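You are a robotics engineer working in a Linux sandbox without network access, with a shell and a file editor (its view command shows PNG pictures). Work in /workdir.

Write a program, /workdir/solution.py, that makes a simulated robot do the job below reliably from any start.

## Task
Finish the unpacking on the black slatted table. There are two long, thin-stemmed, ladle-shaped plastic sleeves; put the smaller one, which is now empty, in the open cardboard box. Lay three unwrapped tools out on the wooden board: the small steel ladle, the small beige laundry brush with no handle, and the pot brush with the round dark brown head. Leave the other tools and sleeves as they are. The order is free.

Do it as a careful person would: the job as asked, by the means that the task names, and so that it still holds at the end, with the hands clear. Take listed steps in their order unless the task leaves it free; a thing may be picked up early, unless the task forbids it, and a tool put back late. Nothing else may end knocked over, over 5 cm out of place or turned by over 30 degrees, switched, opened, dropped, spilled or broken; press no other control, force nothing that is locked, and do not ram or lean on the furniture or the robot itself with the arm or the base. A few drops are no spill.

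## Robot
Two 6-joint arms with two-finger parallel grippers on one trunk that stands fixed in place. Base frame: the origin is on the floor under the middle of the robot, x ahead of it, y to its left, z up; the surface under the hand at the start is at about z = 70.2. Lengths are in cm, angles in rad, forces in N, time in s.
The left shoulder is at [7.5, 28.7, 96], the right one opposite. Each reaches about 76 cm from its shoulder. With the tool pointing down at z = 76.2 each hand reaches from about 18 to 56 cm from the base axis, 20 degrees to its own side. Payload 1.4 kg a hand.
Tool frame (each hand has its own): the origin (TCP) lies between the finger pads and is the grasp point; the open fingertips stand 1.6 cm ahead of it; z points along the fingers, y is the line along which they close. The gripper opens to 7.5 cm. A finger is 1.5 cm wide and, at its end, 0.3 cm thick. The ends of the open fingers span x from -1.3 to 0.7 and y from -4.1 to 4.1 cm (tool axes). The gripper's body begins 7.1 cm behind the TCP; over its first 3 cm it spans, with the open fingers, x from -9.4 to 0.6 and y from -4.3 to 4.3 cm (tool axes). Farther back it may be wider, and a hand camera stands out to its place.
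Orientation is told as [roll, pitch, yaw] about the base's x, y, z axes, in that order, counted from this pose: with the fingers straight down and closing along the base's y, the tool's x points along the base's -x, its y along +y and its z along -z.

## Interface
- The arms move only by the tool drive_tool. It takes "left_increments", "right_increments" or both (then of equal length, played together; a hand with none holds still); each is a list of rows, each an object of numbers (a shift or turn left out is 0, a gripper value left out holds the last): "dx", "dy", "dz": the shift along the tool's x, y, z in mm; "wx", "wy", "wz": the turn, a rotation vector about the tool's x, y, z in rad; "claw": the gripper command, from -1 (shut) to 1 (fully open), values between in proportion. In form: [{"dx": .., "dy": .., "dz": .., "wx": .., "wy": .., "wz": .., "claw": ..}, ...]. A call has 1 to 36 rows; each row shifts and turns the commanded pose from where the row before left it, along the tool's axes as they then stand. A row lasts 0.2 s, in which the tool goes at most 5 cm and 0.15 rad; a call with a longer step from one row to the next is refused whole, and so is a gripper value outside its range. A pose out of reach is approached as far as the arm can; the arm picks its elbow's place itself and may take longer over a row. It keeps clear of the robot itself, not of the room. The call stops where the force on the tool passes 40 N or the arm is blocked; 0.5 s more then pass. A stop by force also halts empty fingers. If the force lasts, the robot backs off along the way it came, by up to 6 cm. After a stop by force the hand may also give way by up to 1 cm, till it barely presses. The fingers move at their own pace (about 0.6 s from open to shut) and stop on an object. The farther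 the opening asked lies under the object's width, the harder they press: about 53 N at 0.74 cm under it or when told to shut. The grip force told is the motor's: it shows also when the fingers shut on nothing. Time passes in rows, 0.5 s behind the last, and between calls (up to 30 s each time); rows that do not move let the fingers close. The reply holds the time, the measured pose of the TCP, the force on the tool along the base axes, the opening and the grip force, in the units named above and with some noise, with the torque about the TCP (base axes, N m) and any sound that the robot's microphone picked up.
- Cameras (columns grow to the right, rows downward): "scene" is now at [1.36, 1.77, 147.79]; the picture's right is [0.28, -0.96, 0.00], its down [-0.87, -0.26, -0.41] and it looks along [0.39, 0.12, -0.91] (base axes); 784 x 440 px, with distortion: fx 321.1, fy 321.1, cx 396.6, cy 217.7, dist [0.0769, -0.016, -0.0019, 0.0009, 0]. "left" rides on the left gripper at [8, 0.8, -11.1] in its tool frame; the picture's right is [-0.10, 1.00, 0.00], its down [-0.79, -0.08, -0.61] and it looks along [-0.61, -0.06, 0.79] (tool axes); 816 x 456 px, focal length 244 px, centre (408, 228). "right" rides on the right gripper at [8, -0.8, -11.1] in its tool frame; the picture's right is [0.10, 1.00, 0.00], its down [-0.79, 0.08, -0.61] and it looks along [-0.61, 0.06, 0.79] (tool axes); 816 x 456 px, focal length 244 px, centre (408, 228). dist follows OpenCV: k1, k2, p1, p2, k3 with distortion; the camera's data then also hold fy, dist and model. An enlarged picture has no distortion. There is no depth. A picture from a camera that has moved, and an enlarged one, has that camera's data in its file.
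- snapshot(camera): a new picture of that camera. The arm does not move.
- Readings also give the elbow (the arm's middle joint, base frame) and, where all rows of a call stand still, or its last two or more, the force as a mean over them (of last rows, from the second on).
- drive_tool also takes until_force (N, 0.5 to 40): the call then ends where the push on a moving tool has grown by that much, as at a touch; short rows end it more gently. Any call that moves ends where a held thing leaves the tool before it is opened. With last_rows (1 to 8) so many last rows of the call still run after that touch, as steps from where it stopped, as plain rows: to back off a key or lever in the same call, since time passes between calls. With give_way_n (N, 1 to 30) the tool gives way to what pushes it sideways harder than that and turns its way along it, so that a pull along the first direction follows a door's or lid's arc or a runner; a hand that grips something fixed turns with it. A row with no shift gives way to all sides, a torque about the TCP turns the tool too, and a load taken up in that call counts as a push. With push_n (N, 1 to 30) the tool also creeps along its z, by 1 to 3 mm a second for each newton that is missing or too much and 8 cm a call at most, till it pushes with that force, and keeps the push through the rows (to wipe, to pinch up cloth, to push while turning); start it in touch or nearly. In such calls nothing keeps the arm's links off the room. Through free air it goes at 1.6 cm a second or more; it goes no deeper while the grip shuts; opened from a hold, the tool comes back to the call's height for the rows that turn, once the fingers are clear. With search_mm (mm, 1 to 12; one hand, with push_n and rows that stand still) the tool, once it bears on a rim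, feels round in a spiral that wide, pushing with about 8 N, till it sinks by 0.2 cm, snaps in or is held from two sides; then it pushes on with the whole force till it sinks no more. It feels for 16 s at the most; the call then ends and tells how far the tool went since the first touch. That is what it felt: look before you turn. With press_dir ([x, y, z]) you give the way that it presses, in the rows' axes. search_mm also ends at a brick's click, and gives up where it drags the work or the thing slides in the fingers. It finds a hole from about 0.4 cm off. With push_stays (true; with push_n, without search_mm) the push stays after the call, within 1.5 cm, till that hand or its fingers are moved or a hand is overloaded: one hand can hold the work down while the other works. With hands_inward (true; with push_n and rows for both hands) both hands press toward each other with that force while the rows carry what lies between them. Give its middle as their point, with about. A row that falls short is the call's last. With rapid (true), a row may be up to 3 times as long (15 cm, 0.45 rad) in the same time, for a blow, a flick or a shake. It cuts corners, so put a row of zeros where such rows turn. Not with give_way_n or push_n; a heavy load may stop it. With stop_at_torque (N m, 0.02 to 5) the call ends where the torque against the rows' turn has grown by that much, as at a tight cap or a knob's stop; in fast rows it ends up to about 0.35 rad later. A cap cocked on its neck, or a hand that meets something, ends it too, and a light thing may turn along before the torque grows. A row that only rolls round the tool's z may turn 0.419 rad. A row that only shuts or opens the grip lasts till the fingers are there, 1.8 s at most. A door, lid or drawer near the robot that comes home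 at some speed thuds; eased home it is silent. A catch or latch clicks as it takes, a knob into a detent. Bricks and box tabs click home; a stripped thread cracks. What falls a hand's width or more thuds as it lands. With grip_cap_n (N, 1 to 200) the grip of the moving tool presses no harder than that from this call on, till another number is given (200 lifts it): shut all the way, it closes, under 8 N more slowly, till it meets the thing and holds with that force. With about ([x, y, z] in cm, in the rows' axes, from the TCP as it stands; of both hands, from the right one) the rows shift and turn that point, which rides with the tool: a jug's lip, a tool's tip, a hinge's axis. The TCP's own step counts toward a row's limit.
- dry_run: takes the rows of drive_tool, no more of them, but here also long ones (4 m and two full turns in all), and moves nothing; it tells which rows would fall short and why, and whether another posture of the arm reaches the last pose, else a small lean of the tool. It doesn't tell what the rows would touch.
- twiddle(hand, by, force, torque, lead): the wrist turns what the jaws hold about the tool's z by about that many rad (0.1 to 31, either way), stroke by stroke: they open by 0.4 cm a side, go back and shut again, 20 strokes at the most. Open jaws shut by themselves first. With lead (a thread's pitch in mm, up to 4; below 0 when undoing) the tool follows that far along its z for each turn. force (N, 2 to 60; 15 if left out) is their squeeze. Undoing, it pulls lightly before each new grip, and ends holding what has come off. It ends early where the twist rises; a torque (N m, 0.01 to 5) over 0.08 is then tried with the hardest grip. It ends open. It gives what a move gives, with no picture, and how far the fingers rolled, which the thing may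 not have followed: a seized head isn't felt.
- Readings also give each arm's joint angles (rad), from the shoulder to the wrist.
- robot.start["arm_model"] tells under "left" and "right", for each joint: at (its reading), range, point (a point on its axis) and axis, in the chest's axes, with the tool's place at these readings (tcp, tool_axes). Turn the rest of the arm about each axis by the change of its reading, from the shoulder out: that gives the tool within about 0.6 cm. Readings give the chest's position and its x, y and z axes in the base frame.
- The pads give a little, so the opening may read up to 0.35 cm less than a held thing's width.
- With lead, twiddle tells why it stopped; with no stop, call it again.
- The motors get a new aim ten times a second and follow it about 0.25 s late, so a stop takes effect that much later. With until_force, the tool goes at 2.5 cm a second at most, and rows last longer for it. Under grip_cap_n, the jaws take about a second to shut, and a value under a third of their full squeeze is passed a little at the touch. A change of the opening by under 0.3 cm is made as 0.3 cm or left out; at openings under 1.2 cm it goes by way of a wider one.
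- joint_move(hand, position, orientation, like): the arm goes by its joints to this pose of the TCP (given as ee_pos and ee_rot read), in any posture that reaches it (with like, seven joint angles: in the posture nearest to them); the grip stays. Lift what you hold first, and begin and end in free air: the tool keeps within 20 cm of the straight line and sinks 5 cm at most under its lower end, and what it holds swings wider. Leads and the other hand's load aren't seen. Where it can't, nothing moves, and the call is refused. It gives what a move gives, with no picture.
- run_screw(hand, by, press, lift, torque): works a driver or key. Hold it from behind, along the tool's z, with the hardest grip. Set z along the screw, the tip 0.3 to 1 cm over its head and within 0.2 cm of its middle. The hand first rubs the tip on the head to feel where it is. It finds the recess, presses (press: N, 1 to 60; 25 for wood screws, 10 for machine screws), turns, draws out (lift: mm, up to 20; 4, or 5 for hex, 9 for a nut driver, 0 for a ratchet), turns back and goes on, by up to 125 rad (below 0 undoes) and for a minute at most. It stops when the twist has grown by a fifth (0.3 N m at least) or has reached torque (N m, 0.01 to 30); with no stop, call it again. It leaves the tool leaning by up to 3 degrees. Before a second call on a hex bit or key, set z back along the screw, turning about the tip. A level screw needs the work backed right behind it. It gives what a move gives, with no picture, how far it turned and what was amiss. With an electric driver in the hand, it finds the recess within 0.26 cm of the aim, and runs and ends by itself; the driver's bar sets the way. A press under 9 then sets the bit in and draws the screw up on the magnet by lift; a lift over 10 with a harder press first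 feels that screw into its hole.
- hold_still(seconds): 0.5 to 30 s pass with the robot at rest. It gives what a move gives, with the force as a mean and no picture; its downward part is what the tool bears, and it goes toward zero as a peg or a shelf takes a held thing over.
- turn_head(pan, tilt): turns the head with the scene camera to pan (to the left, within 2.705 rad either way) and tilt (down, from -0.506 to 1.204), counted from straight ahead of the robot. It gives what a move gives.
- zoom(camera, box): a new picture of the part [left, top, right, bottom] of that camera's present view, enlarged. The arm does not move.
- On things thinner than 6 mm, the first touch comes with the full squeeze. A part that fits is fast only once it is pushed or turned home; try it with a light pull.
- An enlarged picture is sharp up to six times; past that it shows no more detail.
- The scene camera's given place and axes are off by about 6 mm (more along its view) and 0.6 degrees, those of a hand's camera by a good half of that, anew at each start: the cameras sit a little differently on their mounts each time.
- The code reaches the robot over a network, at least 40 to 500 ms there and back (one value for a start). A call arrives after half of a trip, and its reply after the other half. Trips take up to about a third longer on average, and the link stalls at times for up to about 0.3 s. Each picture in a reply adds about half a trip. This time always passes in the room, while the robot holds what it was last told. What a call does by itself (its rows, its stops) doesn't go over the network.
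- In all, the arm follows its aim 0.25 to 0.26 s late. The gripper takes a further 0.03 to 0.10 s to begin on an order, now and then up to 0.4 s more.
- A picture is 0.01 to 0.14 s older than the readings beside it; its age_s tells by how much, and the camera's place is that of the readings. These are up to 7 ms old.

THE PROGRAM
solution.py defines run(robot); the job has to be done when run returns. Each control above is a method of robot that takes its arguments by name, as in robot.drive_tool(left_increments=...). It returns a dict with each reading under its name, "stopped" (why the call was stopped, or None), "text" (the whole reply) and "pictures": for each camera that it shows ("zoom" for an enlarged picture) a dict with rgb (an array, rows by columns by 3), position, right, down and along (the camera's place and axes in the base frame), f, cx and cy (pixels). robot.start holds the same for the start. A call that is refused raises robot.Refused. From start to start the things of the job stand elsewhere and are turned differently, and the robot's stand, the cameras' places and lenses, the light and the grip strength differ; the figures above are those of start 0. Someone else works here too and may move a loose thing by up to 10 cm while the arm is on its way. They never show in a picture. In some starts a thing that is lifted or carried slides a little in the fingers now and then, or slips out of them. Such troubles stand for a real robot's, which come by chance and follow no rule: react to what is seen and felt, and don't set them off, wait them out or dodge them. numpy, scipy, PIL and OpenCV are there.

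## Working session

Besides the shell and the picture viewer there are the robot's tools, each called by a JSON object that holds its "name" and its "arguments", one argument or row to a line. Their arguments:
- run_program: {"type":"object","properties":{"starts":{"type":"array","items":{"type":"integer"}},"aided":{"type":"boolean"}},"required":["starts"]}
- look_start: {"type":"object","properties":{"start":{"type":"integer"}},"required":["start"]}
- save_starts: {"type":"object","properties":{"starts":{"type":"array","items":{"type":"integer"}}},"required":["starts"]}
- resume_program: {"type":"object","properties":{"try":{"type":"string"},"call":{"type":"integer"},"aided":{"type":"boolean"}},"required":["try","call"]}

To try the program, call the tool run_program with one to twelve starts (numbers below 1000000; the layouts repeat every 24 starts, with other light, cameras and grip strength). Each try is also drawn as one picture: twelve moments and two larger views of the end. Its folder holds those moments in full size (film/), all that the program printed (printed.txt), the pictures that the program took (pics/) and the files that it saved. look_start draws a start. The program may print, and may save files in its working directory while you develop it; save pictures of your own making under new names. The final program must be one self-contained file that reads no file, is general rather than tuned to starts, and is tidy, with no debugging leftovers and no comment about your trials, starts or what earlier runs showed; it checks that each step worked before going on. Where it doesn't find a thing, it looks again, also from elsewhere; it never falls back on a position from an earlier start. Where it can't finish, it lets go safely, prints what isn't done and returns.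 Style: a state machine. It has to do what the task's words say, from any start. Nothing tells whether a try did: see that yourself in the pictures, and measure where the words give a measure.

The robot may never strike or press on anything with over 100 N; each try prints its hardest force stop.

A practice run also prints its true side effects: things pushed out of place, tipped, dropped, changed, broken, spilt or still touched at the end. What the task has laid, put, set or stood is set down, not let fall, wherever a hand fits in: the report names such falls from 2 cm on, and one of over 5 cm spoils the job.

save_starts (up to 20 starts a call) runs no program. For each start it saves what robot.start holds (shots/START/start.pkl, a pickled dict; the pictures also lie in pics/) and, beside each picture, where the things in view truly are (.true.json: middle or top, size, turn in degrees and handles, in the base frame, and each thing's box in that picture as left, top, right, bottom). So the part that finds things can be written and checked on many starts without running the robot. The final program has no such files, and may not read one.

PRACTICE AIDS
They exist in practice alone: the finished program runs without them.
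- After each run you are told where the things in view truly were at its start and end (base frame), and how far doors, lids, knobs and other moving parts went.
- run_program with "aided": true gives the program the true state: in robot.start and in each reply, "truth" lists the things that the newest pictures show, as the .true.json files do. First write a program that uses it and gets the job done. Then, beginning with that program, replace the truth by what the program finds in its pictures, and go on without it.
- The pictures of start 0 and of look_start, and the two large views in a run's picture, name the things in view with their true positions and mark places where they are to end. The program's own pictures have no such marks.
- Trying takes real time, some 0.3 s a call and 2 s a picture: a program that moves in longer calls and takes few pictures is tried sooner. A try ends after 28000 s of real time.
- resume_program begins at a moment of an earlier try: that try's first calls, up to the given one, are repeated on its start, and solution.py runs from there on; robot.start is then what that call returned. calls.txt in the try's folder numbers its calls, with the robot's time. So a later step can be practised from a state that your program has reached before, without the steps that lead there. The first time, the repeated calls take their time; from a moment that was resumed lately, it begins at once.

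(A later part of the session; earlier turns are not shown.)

```bash
cd /workdir && cat dev/m3.py
```

```text
# ------------------------------------------------------------------ the robot

FREE_PACE, LADEN_PACE, FINE_PACE, CREEP_PACE = 3.2, 1.5, 0.8, 0.04    # cm a row


class Interrupted(Exception):
    """A move was stopped, or a step turned out not to have worked."""


class Arm:
    """One arm: its kinematics, the offset between its readings and its real hand, and its moves.

    Joint frames (`read`, `aim`, `forward`) are in the robot's own reckoning; all others are real.
    """

    LINKS = (26.4, 25.22, 7.39)
    STRAIGHT = 0.2403                           # the elbow's reading with the arm stretched
    TCP = np.array([4.4, 0.0, 16.65])           # from the wrist, in tool axes
    LOW = np.array([-2.45, -1.45, 0.38, -1.45, -1.4, -1.97])
    HIGH = np.array([2.45, 1.95, 2.95, 1.45, 1.4, 1.97])

    def __init__(self, robot, hand):
        self.robot, self.hand = robot, hand
        self.side = 1 if hand == 'left' else -1
        self.shoulder = np.array([6.0, 30.0 * self.side, 96.0])
        self.twist = np.zeros(3)                # how the hand is really turned, in the wrist's axes
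        self.shift = np.array([0, 0, -0.35])    # and how it is really shifted
        self.mount = 0.0                        # how far sideways its camera really sits
        self.top_pace = FREE_PACE
        self.adrift = False                     # whether `aim` may differ from what the motors are told
        self.jammed = False                     # whether its last stop was by force
        self.cramped = False                    # whether its last move was hindered by the robot's body
        self.note(robot.start)
        self.aim = self.read

    def note(self, reply):
        rotation = Rotation.from_euler('xyz', reply[self.hand + '_ee_rot']).as_matrix()
        self.read = np.array(reply[self.hand + '_ee_pos'], float), rotation @ FINGERS_DOWN
        self.opening, self.squeeze = reply[self.hand + '_opening'], reply[self.hand + '_finger_force']
        self.cramped = "robot's body" in reply['text']

    # -- kinematics

    def knuckles(self, joints):
        """The places of the shoulder, the elbow and the wrist's two joints."""
        out = level(joints[0])
        tilts = np.cumsum(joints[1:4]) - [0, self.STRAIGHT, 0]
        links = [n * (np.sin(t) * out + np.cos(t) * UP) for n, t in zip(self.LINKS, tilts)]
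        return np.cumsum([self.shoulder + 2 * out] + links, axis=0)

    def forward(self, joints):
        swing, shoulder, elbow, wrist, sideways, roll = joints
        axes = (turn([0, 0, swing]) @ turn([0, shoulder + elbow + wrist, 0])
                @ turn([-sideways, 0, 0]) @ turn([0, 0, roll]))
        return self.knuckles(joints)[-1] + axes @ self.TCP, axes

    def inverse(self, frame):
        """The joints for a frame, the elbow stretched at most, and the reach that is to spare."""
        upper, fore, last = self.LINKS
        wrist = frame[0] - frame[1] @ self.TCP - self.shoulder
        swing = np.arctan2(wrist[1], wrist[0])
        axes = turn([0, 0, -swing]) @ frame[1]
        tilt = np.arctan2(axes[0, 2], axes[2, 2]) % (2 * np.pi)
        sideways = np.arcsin(np.clip(axes[1, 2], -1, 1))
        out, up = np.hypot(*wrist[:2]) - 2 - last * np.sin(tilt), wrist[2] - last * np.cos(tilt)
        span = np.hypot(out, up)
        cosine = (span ** 2 - upper ** 2 - fore ** 2) / (2 * upper * fore)
        bend = np.arccos(np.clip(cosine, -1, np.cos(self.LOW[2] - self.STRAIGHT)))
        shoulder = np.arctan2(out, up) - np.arctan2(fore * np.sin(bend), upper + fore * np.cos(bend))
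        elbow = bend + self.STRAIGHT
        roll = np.arctan2(axes[1, 0], axes[1, 1])
        return np.array([swing, shoulder, elbow, tilt - shoulder - elbow, sideways, roll]), upper + fore - span

    def nearest(self, frame):
        return np.clip(self.inverse(frame)[0], self.LOW, self.HIGH)

    def skew(self, frame, twist):
        return turn(turn([0, 0, -self.inverse(frame)[0][5]]) @ twist)

    def real(self, frame):
        return frame[0] + self.shift, frame[1] @ self.skew(frame, self.twist)

    def reckoned(self, frame):
        return frame[0] - self.shift, frame[1] @ self.skew(frame, -self.twist)

    @property
    def frame(self):
        return self.real(self.read)

    def ease(self, frame):
        """How comfortably the hand reaches a frame: 1 with room to spare, 0 at a limit."""
        joints, spare = self.inverse(self.reckoned(frame))
        leeway = np.minimum(self.HIGH - joints, joints - self.LOW)
        leeway[2] = self.HIGH[2] - joints[2]
        return min(1.0, spare / 2.0, leeway.min() / 0.2)

    def stance(self, swing, tucked=False):
        """The joints with the hand held high over the table, or tucked in close to the shoulder."""
        return np.array([swing, -0.12, 1.84, 1.4, 0, 0] if tucked else [swing, 0, 1.7, 1.1, 0, 0])

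    # -- moves

    def drive(self, rows, **options):
        for k in range(0, len(rows), 36):
            reply = self.robot.drive_tool(**{self.hand + '_increments': rows[k:k + 36]}, **options)
            self.note(reply)
            short = 'out of reach' in reply['text']
            if short or reply['stopped']:
                self.aim = self.read
                self.adrift |= short
                self.jammed = bool(reply['stopped']) and 'left the tool' not in reply['stopped']
                if self.jammed or 'claw' not in rows[0]:
                    raise Interrupted(reply['stopped'] or 'the arm fell short')

    def follow(self, path, pace=FREE_PACE):
        """Go through a list of joint positions at about `pace` cm a row."""
        path = np.array([self.nearest(self.aim)] + list(path))
        frames = [self.forward(joints) for joints in path]
        lengths = [max(np.linalg.norm(b[0] - a[0]), 30 * np.linalg.norm(turn_between(a[1], b[1])), 20 * step)
                   for a, b, step in zip(frames, frames[1:], abs(np.diff(path, axis=0)).max(1))]
        along = np.cumsum([0] + lengths)
        count = int(along[-1] / min(pace, self.top_pace) * 1.2) + 1
        even = np.arange(1, count + 1) / count
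        rows = []
        for s in along[-1] * (even - 0.2 * np.sin(2 * np.pi * even) / (2 * np.pi)):
            goal = self.forward([np.interp(s, along, column) for column in path.T])
            step = [*self.aim[1].T @ (goal[0] - self.aim[0]) * 10, *turn_between(self.aim[1], goal[1])]
            rows.append(dict(zip(('dx', 'dy', 'dz', 'wx', 'wy', 'wz'), map(float, step))))
            self.aim = goal
        self.drive(rows)

    def line(self, start, shift, rotation=(0, 0, 0)):
        """The joints along a straight move from a joint frame, as far as the arm reaches."""
        count = int(max(np.linalg.norm(shift), 15 * np.linalg.norm(rotation))) + 1
        return [self.nearest((start[0] + np.multiply(shift, s), turn(np.multiply(rotation, s)) @ start[1]))
                for s in np.arange(1, count + 1) / count]

    def nudge(self, shift, rotation=(0, 0, 0)):
        self.follow(self.line(self.aim, shift, rotation), FINE_PACE)

    def settle(self, goal, tries=3, within=0.15):
        """Bring the hand to a nearby frame, making up for the joints' give but never bearing down hard."""
        wanted = self.reckoned(goal)[0]
        for _ in range(tries):
            position, axes = self.frame
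            shift, rotation = goal[0] - position, axes @ turn_between(axes, goal[1])
            if max(np.linalg.norm(shift), 8 * np.linalg.norm(rotation)) < within:
                break
            deepest = max(0.5, wanted[2] - self.read[0][2] + 2.2)
            aim = np.clip(self.aim[0] + shift, wanted - [1.2, 1.2, deepest], wanted + [1.2, 1.2, 3])
            if np.linalg.norm(aim - self.aim[0]) < 0.05 < np.linalg.norm(shift) - within:
                break
            self.nudge(aim - self.aim[0], rotation)

    def press_on(self, goal):
        """Come down to about this frame, till the hand lags enough to bear lightly on what is there."""
        self.settle(moved(goal, 1.2 * UP))
        height = self.frame[0][2]
        for pressed in np.arange(1, 8) * 0.6:
            self.nudge(-0.6 * UP)
            if pressed - (height - self.frame[0][2]) > 1.2 and self.frame[0][2] < goal[0][2] + 0.7:
                break

    def relax(self):
        """Stop bearing on whatever the hand has come down on."""
        lag = self.read[0] - self.aim[0]
        if lag[2] > 1:
            self.nudge(lag * (1 - 0.8 / lag[2]))

    def open(self, width):
        self.drive([{'claw': float(np.clip(width / 3.75 - 1, -1, 1))}])

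    def shut(self, force):
        self.drive([{'claw': -1.0}] * 3, grip_cap_n=force)

    def pinch(self, width):
        """Close on a film by position, since a capped grip first meets thin things with its full squeeze."""
        self.drive([{'claw': width / 3.75 - 1}] * 3, grip_cap_n=200)

    def stand(self, swing):
        """Go to a stance by the robot's own planner, which knows its body and leaves the aim exact."""
        goal = self.forward(self.stance(swing))
        orientation = Rotation.from_matrix(goal[1] @ FINGERS_DOWN).as_euler('xyz')
        reply = self.robot.joint_move(hand=self.hand, position=goal[0].tolist(), orientation=orientation.tolist())
        self.note(reply)
        self.aim, self.adrift = self.read if reply['stopped'] else goal, False
        if reply['stopped']:
            raise Interrupted(reply['stopped'])

    # -- camera

    def raw_picture(self):
        picture = camera_picture(self.robot.snapshot(camera=self.hand), self.hand, sway=0.04)
        picture['cast'] = colour_cast(picture['rgb'])
        half = self.opening / 2
        body = [(x, y, z) for x in (0.6, -4) for y in (-5.5, 5.5) for z in (-6.6, -12)]
        fingers = [[(0.5, s * half, 1.7), (0.5, s * (half + 0.5), 1.7), (-1.4, s * (half - 0.2), 1.7),
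                    (0.7, s * (half + 3.2), -6.2), (0.7, s * (half - 0.2), -7), (-6, s * (half - 0.2), -6)]
                   for s in (1, -1)]
        for piece in [body] + fingers:
            fill_hull(picture['clear'], project(picture, self.read[0] + np.array(piece) @ self.read[1].T), 0)
        return picture

    def corrected(self, picture, read):
        position, axes = self.real(read)
        return reposed(picture, read[0], axes @ read[1].T, position - read[0] + self.mount * axes[:, 1])

    def picture(self):
        return self.corrected(self.raw_picture(), self.read)

    def blot_out(self, picture):
        """Mark where this arm stands in the way in a picture from the head."""
        position, axes = self.frame
        hand = position + np.array([(-4, 0, -9), (-0.5, 0, 0), CAMERA]) @ axes.T
        points = np.vstack([self.knuckles(self.nearest(self.read)), hand])
        cube = np.array(list(product((-1, 1), repeat=3)))
        for a, b, half in ((0, 1, 4.5), (1, 2, 4.5), (2, 3, 4.2), (3, 4, 4.5), (4, 5, 3.2), (4, 6, 1.5)):
            fill_hull(picture['clear'], project(picture, np.vstack(points[[a, b], None] + half * cube)), 0)


def camera_picture(reply, key, sway=0.005):
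    """A picture with its camera's data; `sway` is the angle by which its aim may still be off."""
    picture = dict(reply['pictures'][key], sway=sway)
    picture.update({k: np.array(picture[k], float) for k in ('position', 'right', 'down', 'along')})
    picture['clear'] = np.full(picture['rgb'].shape[:2], 255, np.uint8)
    picture['grain'] = speckle(picture['rgb'])
    return picture


class Head:
    """The scene camera and the offset of its mount."""

    TILT = 1.0

    def __init__(self, robot):
        self.robot = robot
        self.offset = np.zeros(6)    # shift and turn, along the picture's right, down and view
        self.pan, self.wide = 0.0, None

    def face(self, pan):
        self.pan = float(pan)
        self.robot.turn_head(pan=self.pan, tilt=self.TILT)

    def raw_overview(self):
        self.wide = camera_picture(self.robot.snapshot(camera='scene'), 'scene')
        self.wide['cast'] = colour_cast(self.wide['rgb'])
        return self.wide

    def raw_close_up(self, point):
        size = np.array(self.wide['rgb'].shape[1::-1])
        box = size * 0.88 * self.wide['f'] / size[0]
        corner = np.clip(project(self.wide, point) - box / 2, 0, size - box)
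        reply = self.robot.zoom(camera='scene', box=[int(n) for n in (*corner, *corner + box)])
        return {**camera_picture(reply, 'zoom'), 'cast': self.wide['cast']}

    def corrected(self, picture):
        axes = np.column_stack([self.wide[k] for k in ('right', 'down', 'along')])
        return reposed(picture, picture['position'], turn(axes @ self.offset[3:]), axes @ self.offset[:3])

    def close_up(self, point):
        return self.corrected(self.raw_close_up(point))

    def pictures(self):
        """The whole view, and the reachable part of it enlarged."""
        overview = self.corrected(self.raw_overview())
        tiles = [turn([0, 0, self.pan]) @ [x, y, TABLE] for x in (70, 36) for y in (23, -19)]
        return [overview] + [self.close_up(point) for point in tiles]


def calibrate(head, arms, poses, shots):
    """Find the offsets of the head camera and the hands that make all their pictures agree.

    `poses` holds the board and the box; each shot is (owner, name, raw picture, arm reading, pose
    as first seen in it). Returns the poses that go with the offsets.
    """
    spread = np.r_[0.35, 0.35, 0.7, [0.007] * 3, np.tile([0.3, 0.3, 0.3, 0.05, 0.05, 0.05], 2), [30.0] * 6]
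    start = np.r_[np.zeros(6), np.tile([0, 0, -0.35, 0, 0, 0], 2), np.ravel([p[:3] for p in poses.values()])]

    def adopt(values):
        head.offset = values[:6]
        for arm, own in zip(arms, values[6:18].reshape(2, 6)):
            arm.shift, arm.twist = own[:3], own[3:]
        pictures = [head.corrected(picture) if owner is head else owner.corrected(picture, read)
                    for owner, _, picture, read, _ in shots]
        return pictures, {name: Pose(*place) for name, place in zip(poses, values[18:].reshape(2, 3))}

    def misfits(values, edges):
        pictures, places = adopt(values)
        off = [edge_misfits(picture, places[shot[1]], own, search)
               for picture, shot, own in zip(pictures, shots, edges)]
        return np.concatenate(off + [(values - start) / spread])

    values = start
    for search in (18, 10, 5, 3):
        pictures, places = adopt(values)
        edges = [outline_edges(picture, MODELS[name].parts, first if values is start else places[name], search)
                 for picture, (_, name, _, _, first) in zip(pictures, shots)]
        values = least_squares(misfits, values, args=(edges,), x_scale=np.minimum(spread, 0.3)).x
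    return adopt(values)[1]
```

```bash
cd /workdir && cat dev/m4.py
```

```text
# ------------------------------------------------------------------ what is where

class World:
    """The poses of the known things, and a map of everything else on the table."""

    ROBOT = np.array(row_of_posts((PLATE[0] - 1, -41), (PLATE[0] - 1, 41), 1, PLATE[2] + 0.5)
                     + [(0, y, 15, PLATE[2] + 0.5) for y in (-27, -14, 0, 14, 27)]
                     + [(6, y, 6.5, 125) for y in (-30, 30)] + [(0, 0, 6, 160)], float)

    def __init__(self):
        self.poses = {}
        self.laid = set()    # the things that the robot has laid down flat
        self.fallen = set()  # the tools that have slipped from the hand and are yet to be laid down
        self.clutter = np.zeros((0, 4))
        self.not_sleeve = None    # once the sleeve may be crumpled: the clutter as it was before
        self.boxed = False        # whether the hand has seen the sleeve lying in the box
        self.balked = []          # the places to which a thing would not go down
        self.flops = Counter()    # how often each (name, hold) has failed to take the thing
        self.table = self.bare = None

    def support(self, pose):
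        """The height of what lies under a place: the board, the box's floor or the table."""
        for name, size, height in (('board', BOARD, BOARD_TOP), ('box', BOX, BOX_FLOOR)):
            if name in self.poses and (abs(self.poses[name].inward(pose.at)[:2]) < size[:2]).all():
                return height
        return TABLE

    def odd_ways(self, name):
        """How a thing may be resting other than flat."""
        if name == 'laundry brush' and name in self.fallen:
            return [ON_EDGE]
        return [PROPPED] if name == 'pot brush' and name not in self.laid else []

    def restings(self, eye, name, pose):
        """The ways a thing could lie that would be seen where this pose is."""
        if name not in GRIPS:
            return [pose]
        ways = []
        for way in [dict(z=self.support(pose))] + self.odd_ways(name):
            x, y = flatten(eye, pose.at + 1.5 * UP, way['z'] + 1.5)
            ways.append(Pose(x, y, pose.yaw, **way))
        return ways

    def best_of(self, pictures, name, guesses):
        eye = pictures[0]['position']
        fits = [refine(pictures, name, way) for guess in guesses for way in self.restings(eye, name, guess)]
        return max(((score - 0.05 * bool(pose.roll), pose) for score, pose in fits), key=lambda fit: fit[0])

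    def find(self, pictures, name, around=None, reach=14.0, lenience=0.0):
        """Look where the thing was last, then all round; note and return its pose, or None."""
        if name == 'sleeve' and (self.boxed or shows_in_box(pictures, self.poses['box'])):
            self.poses[name] = self.poses['box']._replace(z=BOX_FLOOR)
            return self.poses[name]
        sure = MODELS[name].sure - lenience
        if name == 'sleeve' and self.not_sleeve is not None:
            pictures, sure = [blotted(picture, self.not_sleeve, 0.7) for picture in pictures], 0.38
        last = self.poses.get(name)
        score, pose = self.best_of(pictures, name, [last]) if last else (0, None)
        if score < sure + (0.18 if name in self.fallen else 0.08):
            guess = around or last
            guesses = {guess, *(guess._replace(**way) for way in self.odd_ways(name))}
            others = [other for guess in guesses for other in hunt(pictures, name, guess, reach)]
            score, pose = max((score, pose), self.best_of(pictures, name, others), key=lambda fit: fit[0])
        where_laid = name in self.laid and last and pose.distance(last) < 2
        if score < sure - (0.1 if where_laid else 0):
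            return None
        self.poses[name] = pose
        return pose

    def expect_crumpled_sleeve(self):
        if self.not_sleeve is None:
            self.not_sleeve = self.clutter[:, [0, 1, 3]] + 0.8 * UP

    def has_moved(self, pictures, name):
        """Whether a thing, though partly hidden, fits clearly better elsewhere; if so, note where."""
        old = self.poses[name]
        stays, _ = map_around(pictures, name, old, 4, 0.15).match(name, old, [old.yaw], 0.9, blur=1.5)[0]
        score, new = self.best_of(pictures, name, hunt(pictures, name, old, 12)[:2])
        if score < max(stays + 0.1, 0.35) or new.distance(old) < 1.5:
            return False
        self.poses[name] = new = new._replace(yaw=old.yaw + wrap(new.yaw - old.yaw, np.pi))
        for rider, pose in self.poses.items():
            if pose.z == (BOARD_TOP if name == 'board' else BOX_FLOOR):
                x, y, _ = new.outward(old.inward(pose.at))
                self.poses[rider] = pose._replace(x=x, y=y, yaw=pose.yaw + new.yaw - old.yaw)
        return True

    def map_table(self, pictures, middle):
        """Tell the bare black table from whatever else shows besides the known things."""
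        view = self.table = Map(pictures, middle.at[:2] - 60, middle.at[:2] + 60, TABLE + 0.8, 0.4)
        value = view.rgb.max(-1)
        bright = value > max(60, 2.3 * np.percentile(value[view.seen > 0], 20))
        busy = cv2.morphologyEx(np.uint8(bright & ~view.sheen(bright)), cv2.MORPH_OPEN, np.ones((3, 3)))
        known, top, hidden = np.zeros_like(busy), np.zeros_like(busy), np.uint8(view.seen == 0)
        _, patches, sizes, _ = cv2.connectedComponentsWithStats(1 - (busy | hidden), connectivity=4)
        wide = (patches > 0) & (sizes[patches, cv2.CC_STAT_AREA] * view.cell ** 2 > 60)
        fill_hull(top, np.argwhere(wide)[:, ::-1], 1)    # what is bright outside it is the floor
        for name, pose in self.poses.items():
            for _, points in MODELS[name].parts:
                fill_hull(hidden if name in ('box', 'cup') else known, view.cells(pose.outward(points)), 1)
        busy[cv2.dilate(known | hidden, np.ones((5, 5))) > 0] = 0
        rows, columns = np.nonzero((busy & top)[::2, ::2])
        places = view.low + np.column_stack([columns, rows]) * 2 * view.cell
        self.clutter = np.column_stack([places, np.tile([0.4, TABLE], (len(places), 1))])
        self.bare = cv2.distanceTransform(1 - (busy | hidden), cv2.DIST_L2, 5) * view.cell

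    def obstacles(self, without, clutter_height):
        known = [posts_of(name, pose) for name, pose in self.poses.items() if name != without]
        return np.vstack([self.ROBOT, self.clutter + [0, 0, 0, clutter_height]] + known)

    def elbow_room(self, name, places):
        """For rows of x, y, yaw: how much bare table would be left all round the thing lying there."""
        posts = np.array(MODELS[name].posts)
        discs = spread_out(posts, places)
        cells = (discs - self.table.low) / self.table.cell
        bare = self.bare.copy()
        for other, pose in self.poses.items():
            if other != name:
                cover = np.ones(bare.shape, np.uint8)
                for x, y, radius, _ in posts_of(other, pose):
                    centre = np.round(((x, y) - self.table.low) / self.table.cell).astype(int)
                    cv2.circle(cover, tuple(centre.tolist()), round(radius / self.table.cell), 0, -1)
                bare = np.minimum(bare, cv2.distanceTransform(cover, cv2.DIST_L2, 5) * self.table.cell)
        return (map_coordinates(bare, [cells[..., 1], cells[..., 0]], order=1) - posts[:, 2]).min(-1)

    def lies_free(self, name):
        return self.elbow_room(name, np.array([self.poses[name][:3]]))[0] > 0

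    def in_place(self, name):
        pose = self.poses.get(name)
        if pose is None or name in self.fallen:
            return False
        if name == 'sleeve':
            return pose.z == BOX_FLOOR
        earlier = [other for other in TOOLS[:TOOLS.index(name)] if self.in_place(other)]
        return (inset(name, pose, self.poses['board'], BOARD) > -1.2
                and all(gap(posts_of(name, pose), posts_of(o, self.poses[o])) > -1.0 for o in earlier))


def spread_out(posts, places):
    """The middles of a thing's posts for each row of x, y, yaw."""
    turned = (posts[:, 0] + 1j * posts[:, 1]) * np.exp(1j * places[..., 2:3])
    return np.stack([places[..., :1] + turned.real, places[..., 1:2] + turned.imag], -1)


# ------------------------------------------------------------------ planning

# A hold: the arm, where along the thing it grips, its heading from the thing's axis, and its lean.
Hold = namedtuple('Hold', 'arm place heading lean')
Plan = namedtuple('Plan', 'merit name hold target drag', defaults=(None,))
LEANS = np.radians([-20, -10, 0, 10, 20, 28, 35, 41, 46, 50, 54])
FEASIBLE = 0.1
KEEP_OUT = 0.5    # the share of the wanted clearance that the robot itself keeps from its body

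# Ways to draw the flat brush over the table: the pads press on its top, or, where the hand has to
# lean too far for them to bear, the fingers hook over its far rim, `beyond` its middle.
Drag = namedtuple('Drag', 'beyond height opening leans flaw')
DRAGS = (Drag(0.0, 4.1, 3.2, np.radians([20, 28, 35]), 0.0),
         Drag(3.4, 3.0, 5.2, np.radians([41, 46, 50, 54]), 0.1),
         Drag(2.6, 3.5, 5.4, np.radians([54, 58]), 0.4))
STROKE_OPENING = 1.4


def hold_frame(name, pose, hold, drag=None):
    heading = pose.yaw + hold.heading
    ahead = (drag.beyond - 1.2 * np.sin(hold.lean)) if drag else -GRIPS[name].lead * np.sin(hold.lean)
    position = pose.outward([hold.place, 0, (drag or GRIPS[name]).height]) + ahead * level(heading)
    return position, tool_axes(heading, hold.lean)


def squared(hold):
    """The hold once the closing fingers have turned the thing square to them."""
    return hold._replace(heading=hold.heading - wrap(hold.heading, np.pi))


def drag_frames(name, pose, spot, hold, drag):
    """The hand along a drag; it rights itself as it comes nearer."""
    leans = np.linspace(hold.lean, min(hold.lean, DRAGS[0].leans[-1]), 6)
    for place, lean in zip(np.linspace(pose, spot, 6), leans):
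        yield hold_frame(name, Pose(*place), hold._replace(lean=lean), drag)


def hand_pucks(frame, opening):
    """The hand as upright cylinders: rows of x, y, radius, bottom, and the clearance wanted."""
    half = opening / 2
    pair = [(0.3, half + 0.1, 1.2, 0.45, 1), (-0.9, half + 0.1, 1.2, 0.45, 1),
            (-0.5, half + 0.3, -2, 1, 1.5), (-2.2, half + 0.3, -2, 1, 1.5),
            (-1, half + 1, -5.5, 1.7, 2), (-4.5, half + 1, -5.5, 1.7, 2),
            (-1.6, 3.2, -9, 2.3, 2.5), (-7.2, 3.2, -9, 2.3, 2.5)]
    single = [(-4.4, 0, -14, 4, 3), (-4.4, 0, -21, 4.5, 3), (-9, 0, -19, 3.5, 3),
              (3.5, 0, -11.1, 1, 3), (*CAMERA, 1.8, 3)]
    balls = np.array([(x, s * y, z, r, want) for x, y, z, r, want in pair for s in (1, -1)] + single)
    centres = frame[0] + balls[:, :3] @ frame[1].T
    bottoms = centres[:, 2] - balls[:, 3]
    bottoms[:4] += 0.8    # the fingertips are meant to come close to what a thing lies on
    return np.column_stack([centres[:, :2], balls[:, 3], bottoms, balls[:, 4]])


def load_pucks(name, pose):
    posts = np.array(MODELS[name].posts, float)
    bottoms = pose.outward(posts[:, :3] * [1, 1, 0])
    return np.column_stack([bottoms[:, :2], posts[:, 2], bottoms[:, 2] - GRIPS[name].droop,
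                            np.full(len(posts), 3)])


def room(pucks, posts):
    """The least clearance, as a share of what is wanted; heights are known twice as well as places."""
    near = posts[np.hypot(*(posts[:, :2] - pucks[0, :2]).T) < 26 + posts[:, 2]]
    beside = cdist(pucks[:, :2], near[:, :2]) - pucks[:, 2:3] - near[:, 2]
    clearance = np.maximum(beside, 2 * (pucks[:, 3:4] - near[:, 3])).min(1, initial=99)
    return (np.minimum(clearance, 2 * (pucks[:, 3] - TABLE)) / pucks[:, 4]).min()


class Planner:
    """Chooses how to move one thing in the world as it now stands; `daring` gives up some margin."""

    def __init__(self, world, arms, name, daring=0.0):
        self.world, self.arms, self.name, self.daring = world, arms, name, daring
        self.grip = GRIPS[name]
        self.posts = world.obstacles(without=name, clutter_height=2.2)
        places = self.places_in_box() if name == 'sleeve' else self.places_on_board()
        self.targets = [place for place in places if not any(map(place[1].is_like, world.balked))]

    def comfort(self, arm, frame, opening):
        """The least of the arm's ease, the hand's room, and what it has over the robot's own keep-out margin."""
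        ease = arm.ease(frame) + self.daring
        if ease <= 0:
            return ease
        from_body = (room(hand_pucks(arm.reckoned(frame), opening), World.ROBOT) - KEEP_OUT) / (1 - KEEP_OUT)
        return min(ease, from_body, room(hand_pucks(frame, opening), self.posts) + 2 * self.daring)

    def holds(self, pose):
        """The feasible ways to take the thing, as (comfort, flaw, hold), best first."""
        found, own = [], posts_of(self.name, pose)
        for arm, place, skew, flip, lean in product(self.arms, self.grip.places, self.grip.skews, (0, np.pi), LEANS):
            hold = Hold(arm, place, skew + flip, lean)
            frame = hold_frame(self.name, pose, hold)
            comfort = self.comfort(arm, frame, self.grip.opening)
            if comfort > FEASIBLE and room(hand_pucks(frame, 0)[-2:], own) > FEASIBLE:
                rank = self.grip.places.index(place)
                flaw = rank * (0.1 + 0.3 * rank * pose.pitch) + 1.5 * abs(skew) + 0.25 * abs(lean - 0.15)
                found.append((comfort, flaw + 0.3 * self.world.flops[self.name, hold], hold))
        return sorted(found, key=lambda option: option[1] - option[0])

    def pair_up(self, pose, holds, targets):
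        """The best plan from some holds and some (worth, target), or None."""
        best = None
        for (comfort, flaw, hold), (worth, target) in product(holds, targets):
            if best and comfort - flaw + worth <= best.merit:
                continue
            frame = ride(hold_frame(self.name, pose, squared(hold)), pose, target)
            least = min(comfort, self.comfort(hold.arm, frame, self.grip.release - 0.5))
            if least > FEASIBLE and (not best or least - flaw + worth > best.merit):
                best = Plan(least - flaw + worth, self.name, hold, target)
        return best

    def places_in_box(self):
        """Places for the sleeve; tilting it lets the hand lean clear of the walls."""
        box, found = self.world.poses['box'], []
        tilts = [(pitch, 0) for pitch in (0, -0.2, 0.2, -0.4, 0.4)] + [(0, roll) for roll in (-0.5, 0.5, -0.6, 0.6)]
        for x, y, skew, flip in product((0, -1.5, 1.5, -2.8, 2.8), (0, -2, 2, -3.5, 3.5), (0, -0.25, 0.25), (0, np.pi)):
            target = Pose(*box.outward([x, y, 0])[:2], box.yaw + skew + flip, BOX_FLOOR)
            spare = inset(self.name, target, box, BOX)
            if spare > 1.2:
                found += [(0.1 * (min(spare, 3.5) - 3.5) - 0.3 * abs(pitch) - (0.3 if self.daring else 1.5) * abs(roll),
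                           target._replace(pitch=pitch, roll=roll)) for pitch, roll in tilts]
        return sorted(found, key=lambda option: -option[0])

    def places_on_board(self):
        """Places for this tool that leave the most room for all three, by many random climbs at once."""
        board, poses = self.world.poses['board'], self.world.poses
        rng, count = np.random.default_rng(0), 160
        places, strides, away = {}, {}, np.arctan2(board.y, board.x) - board.yaw
        for name in TOOLS:
            yaw = poses[name].yaw - board.yaw if name in poses else away
            if name != self.name and self.world.in_place(name):
                places[name], strides[name] = np.tile([*board.inward(poses[name].at)[:2], yaw], (count, 1)), 0
            elif name == 'laundry brush':
                places[name], strides[name] = rng.uniform(-1, 1, (count, 3)) * [8, 4, np.pi], [1, 1, 0]
            else:
                along = [0, 0, np.round(wrap(away if name == 'pot brush' else yaw) / np.pi) * np.pi]
                places[name], strides[name] = rng.uniform(-1, 1, (count, 3)) * [2, 5, 0.3] + along, [1, 1, 0.08]
        posts = {name: np.array(MODELS[name].posts) for name in TOOLS}
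        shoulders = board.inward([arm.shoulder for arm in self.arms])[:, :2]

        def reach_to_spare(name, places):
            """Roughly: by how much the wrist stays within reach with the hand leaning far."""
            sides = (-1,) if name == 'pot brush' else (-1, 1)
            wrists = spread_out(np.array([(GRIPS[name].places[0] + 13.5 * side, 0) for side in sides]), places)
            return 55.5 - np.linalg.norm(wrists[:, :, None] - shoulders, axis=-1).min((1, 2))

        def slack(places):
            discs = {name: spread_out(posts[name], places[name]) for name in TOOLS}
            gaps = [((BOARD[:2] - abs(discs[name])).min(-1) - posts[name][:, 2]).min(-1) + 0.3 for name in TOOLS]
            gaps += [reach_to_spare(name, places[name]) for name in TOOLS if strides[name]]
            for a, b in zip(TOOLS, TOOLS[1:] + TOOLS[:1]):
                apart = np.linalg.norm(discs[a][:, :, None] - discs[b][:, None], axis=-1)
                gaps.append((apart - posts[a][:, 2:3] - posts[b][:, 2]).min((1, 2)))
            return -np.log(np.exp(-3 * np.array(gaps)).sum(0)) / 3

        value = slack(places)
        for stride in np.geomspace(1.5, 0.08, 250):
            tried = {name: places[name] + stride * rng.normal(size=(count, 3)) * strides[name] for name in TOOLS}
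            new = slack(tried)
            for name in TOOLS:
                places[name][new > value] = tried[name][new > value]
            value = np.maximum(value, new)
        return [(0.7 * (value[k] - value.max()),
                 Pose(*board.outward([*places[self.name][k, :2], 0])[:2],
                      board.yaw + places[self.name][k, 2], BOARD_TOP))
                for k in np.argsort(-value)[:80] if value[k] > value.max() - 1.2]

    def direct(self, pose):
        return self.pair_up(pose, self.holds(pose)[:24], self.targets)

    def bare_spots(self, yaws, cost):
        """Poses on bare table, cheapest first; cost takes rows of x, y, yaw."""
        places = np.array(list(product(range(10, 75, 2), range(-75, 76, 2), yaws)), float)
        spare = self.world.elbow_room(self.name, places)
        places, spare = places[spare > 1.5], spare[spare > 1.5]
        costs = cost(places) - 0.2 * np.minimum(spare, 4)
        return [(-costs[k], Pose(*places[k])) for k in np.argsort(costs)]

    def first_that_helps(self, plans):
        """Of plans that end on the table, an early one from which the thing can go straight to its place."""
        pairs = ((plan, self.direct(plan.target)) for plan in islice(filter(None, plans), 40))
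        helpful = islice((pair for pair in pairs if pair[1]), 6)
        return max(helpful, key=lambda pair: pair[0].merit + pair[1].merit, default=(None,))[0]

    def relay(self, pose, holds):
        """Put the thing down where it can be taken anew, by the other hand if need be."""
        home = self.world.poses['box' if self.name == 'sleeve' else 'board']
        spots = self.bare_spots(np.arange(0, 2 * np.pi, np.pi / 12),
                                lambda p: 0.01 * np.hypot(p[:, 0] - home.x, p[:, 1] - home.y)
                                + 0.3 * abs(wrap(p[:, 2] - home.yaw, np.pi)))
        plans = (self.pair_up(pose, holds[:6], [spot]) for spot in spots[:1500] if spot[1].distance(pose) > 3)
        return self.first_that_helps(plan for plan in plans if plan and plan.merit - spots[0][0] > -0.3)

    def drag_to(self, pose, spot):
        path = np.linspace(pose[:3], spot[:3], 6)
        spare = self.world.elbow_room(self.name, path)
        if spare[1:].min() < min(1.0, spare[0]):
            return None
        best, midway = None, Pose(*path[2])
        for arm, slant, drag in product(self.arms, (0, -0.35, 0.35), DRAGS):
            heading = np.arctan2(*(midway.at - arm.shoulder)[1::-1]) + slant
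            straight_back = spot.yaw == pose.yaw and (pose.at - spot.at) @ level(heading) > 0.85 * pose.distance(spot)
            if drag.beyond and not straight_back:
                continue
            for hold in (Hold(arm, 0, heading - midway.yaw, lean) for lean in drag.leans):
                frames = drag_frames(self.name, pose, spot, hold, drag)
                comforts = list(takewhile(lambda comfort: comfort > 0.3,
                                          (self.comfort(arm, frame, drag.opening) for frame in frames)))
                if len(comforts) == len(path):
                    merit = min(comforts) - 0.2 * (abs(slant) + hold.lean) - drag.flaw
                    if not best or merit > best.merit:
                        best = Plan(merit, self.name, hold, spot, drag)
        return best

    def drag(self, pose):
        """Draw the flat brush under the fingertips to where they can get round it."""
        spots = self.bare_spots(pose.yaw + np.array([0, -0.35, 0.35, -0.7, 0.7]),
                                lambda p: 0.04 * np.hypot(p[:, 0] - pose.x, p[:, 1] - pose.y)
                                + 0.3 * abs(p[:, 2] - pose.yaw))
        handy = (spot for _, spot in spots[:1500] if spot.distance(pose) > 3 and any(
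            arm.ease(moved(hold_frame(self.name, spot, Hold(arm, 0, flip, lean)), 2 * level(spot.yaw + flip))) == 1
            for arm, flip, lean in product(self.arms, (0, np.pi), LEANS[2:7:2])))
        return self.first_that_helps(self.drag_to(pose, spot) for spot in handy)

    def stroke(self, pose):
        """For a brush on its edge: (merit, arm, start, end) of a stroke that tips it toward bare table."""
        middle, options = pose.outward([0, 0, 1.2]), []
        for way in (level(pose.yaw + np.pi / 2), level(pose.yaw - np.pi / 2)):
            spare = self.world.elbow_room(self.name, np.array([[*(middle + 4.4 * way)[:2], pose.yaw]]))[0]
            for arm, slant, lean in product(self.arms, (0, -0.35, 0.35, -0.7, 0.7), LEANS[2:]):
                outward = middle - arm.shoulder
                axes = tool_axes(np.arctan2(outward[1], outward[0]) + slant, lean)
                start, end = ((middle + along * way + up * UP, axes) for along, up in ((-3.5, 4.6), (1.8, 3.0)))
                comfort = min(self.comfort(arm, frame, STROKE_OPENING) for frame in (start, end))
                if comfort > FEASIBLE:
                    merit = comfort + 0.2 * (min(spare, 2) - lean - abs(slant)) - 0.005 * way @ outward
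                    options.append((merit, arm, start, end))
        return max(options, key=lambda option: option[0], default=None)

    def plan(self):
        pose = self.world.poses[self.name]
        holds = self.holds(pose)
        direct = self.pair_up(pose, holds[:24], self.targets)
        if self.name == 'laundry brush' and pose.z == TABLE and not (direct and direct.merit > 0.25):
            return self.drag(pose) or direct or self.relay(pose, holds)
        return direct or self.relay(pose, holds)


def out_from_under_plate(pucks):
    """The shortest level shift that takes the pucks clear of the plate that carries the arms."""
    depths = np.add(PLATE[:2], 3) + pucks[:, 2:3] - abs(pucks[:, :2])
    ahead, aside = depths[(depths > 0).all(1)].max(0, initial=0)
    return np.array([ahead, 0, 0] if ahead <= aside else [0, aside * np.sign(pucks[0, 1]), 0])


def route(world, arm, goal, load=None):
    """Joints up, across and down to a frame, as low as clears everything; load is (name, pose, frame)."""
    posts = world.obstacles(without=load and load[0], clutter_height=6)
    goal, best = arm.reckoned(goal), None

    def carried(frame):
        name, pose, taken = load
        pucks = load_pucks(name, pose)
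        pucks[:, [0, 1, 3]] = frame[0] + (pucks[:, [0, 1, 3]] - taken[0]) @ taken[1] @ frame[1].T
        return pucks

    def clearance(joints):
        frame = arm.real(arm.forward(joints))
        pucks = np.vstack([hand_pucks(frame, arm.opening) - [0, 0, 0, 1, 0]] + ([carried(frame)] if load else []))
        pucks[:, 4] = 4.5
        return room(pucks, posts)

    start, lead = arm.aim, []
    if load and start[0][2] < PLATE[2] and (way_out := out_from_under_plate(carried(arm.real(start)))).any():
        lifted = moved(start, UP * max(0, TABLE + 7 - start[0][2]))
        lead = arm.line(start, lifted[0] - start[0]) + arm.line(lifted, way_out)
        start = moved(lifted, way_out)
    for height in range(78, 101, 2):
        rise = arm.line(start, UP * max(0, height - start[0][2]))
        fall = arm.line(goal, UP * max(0, height - goal[0][2]))[::-1] + [arm.nearest(goal)]
        across = list(np.linspace(rise[-1], fall[0], 25))
        least = min(map(clearance, across))
        if not best or least > best[0]:
            best = least, lead + rise + across + fall
        if least >= 1:
            break
    return best[1]
```

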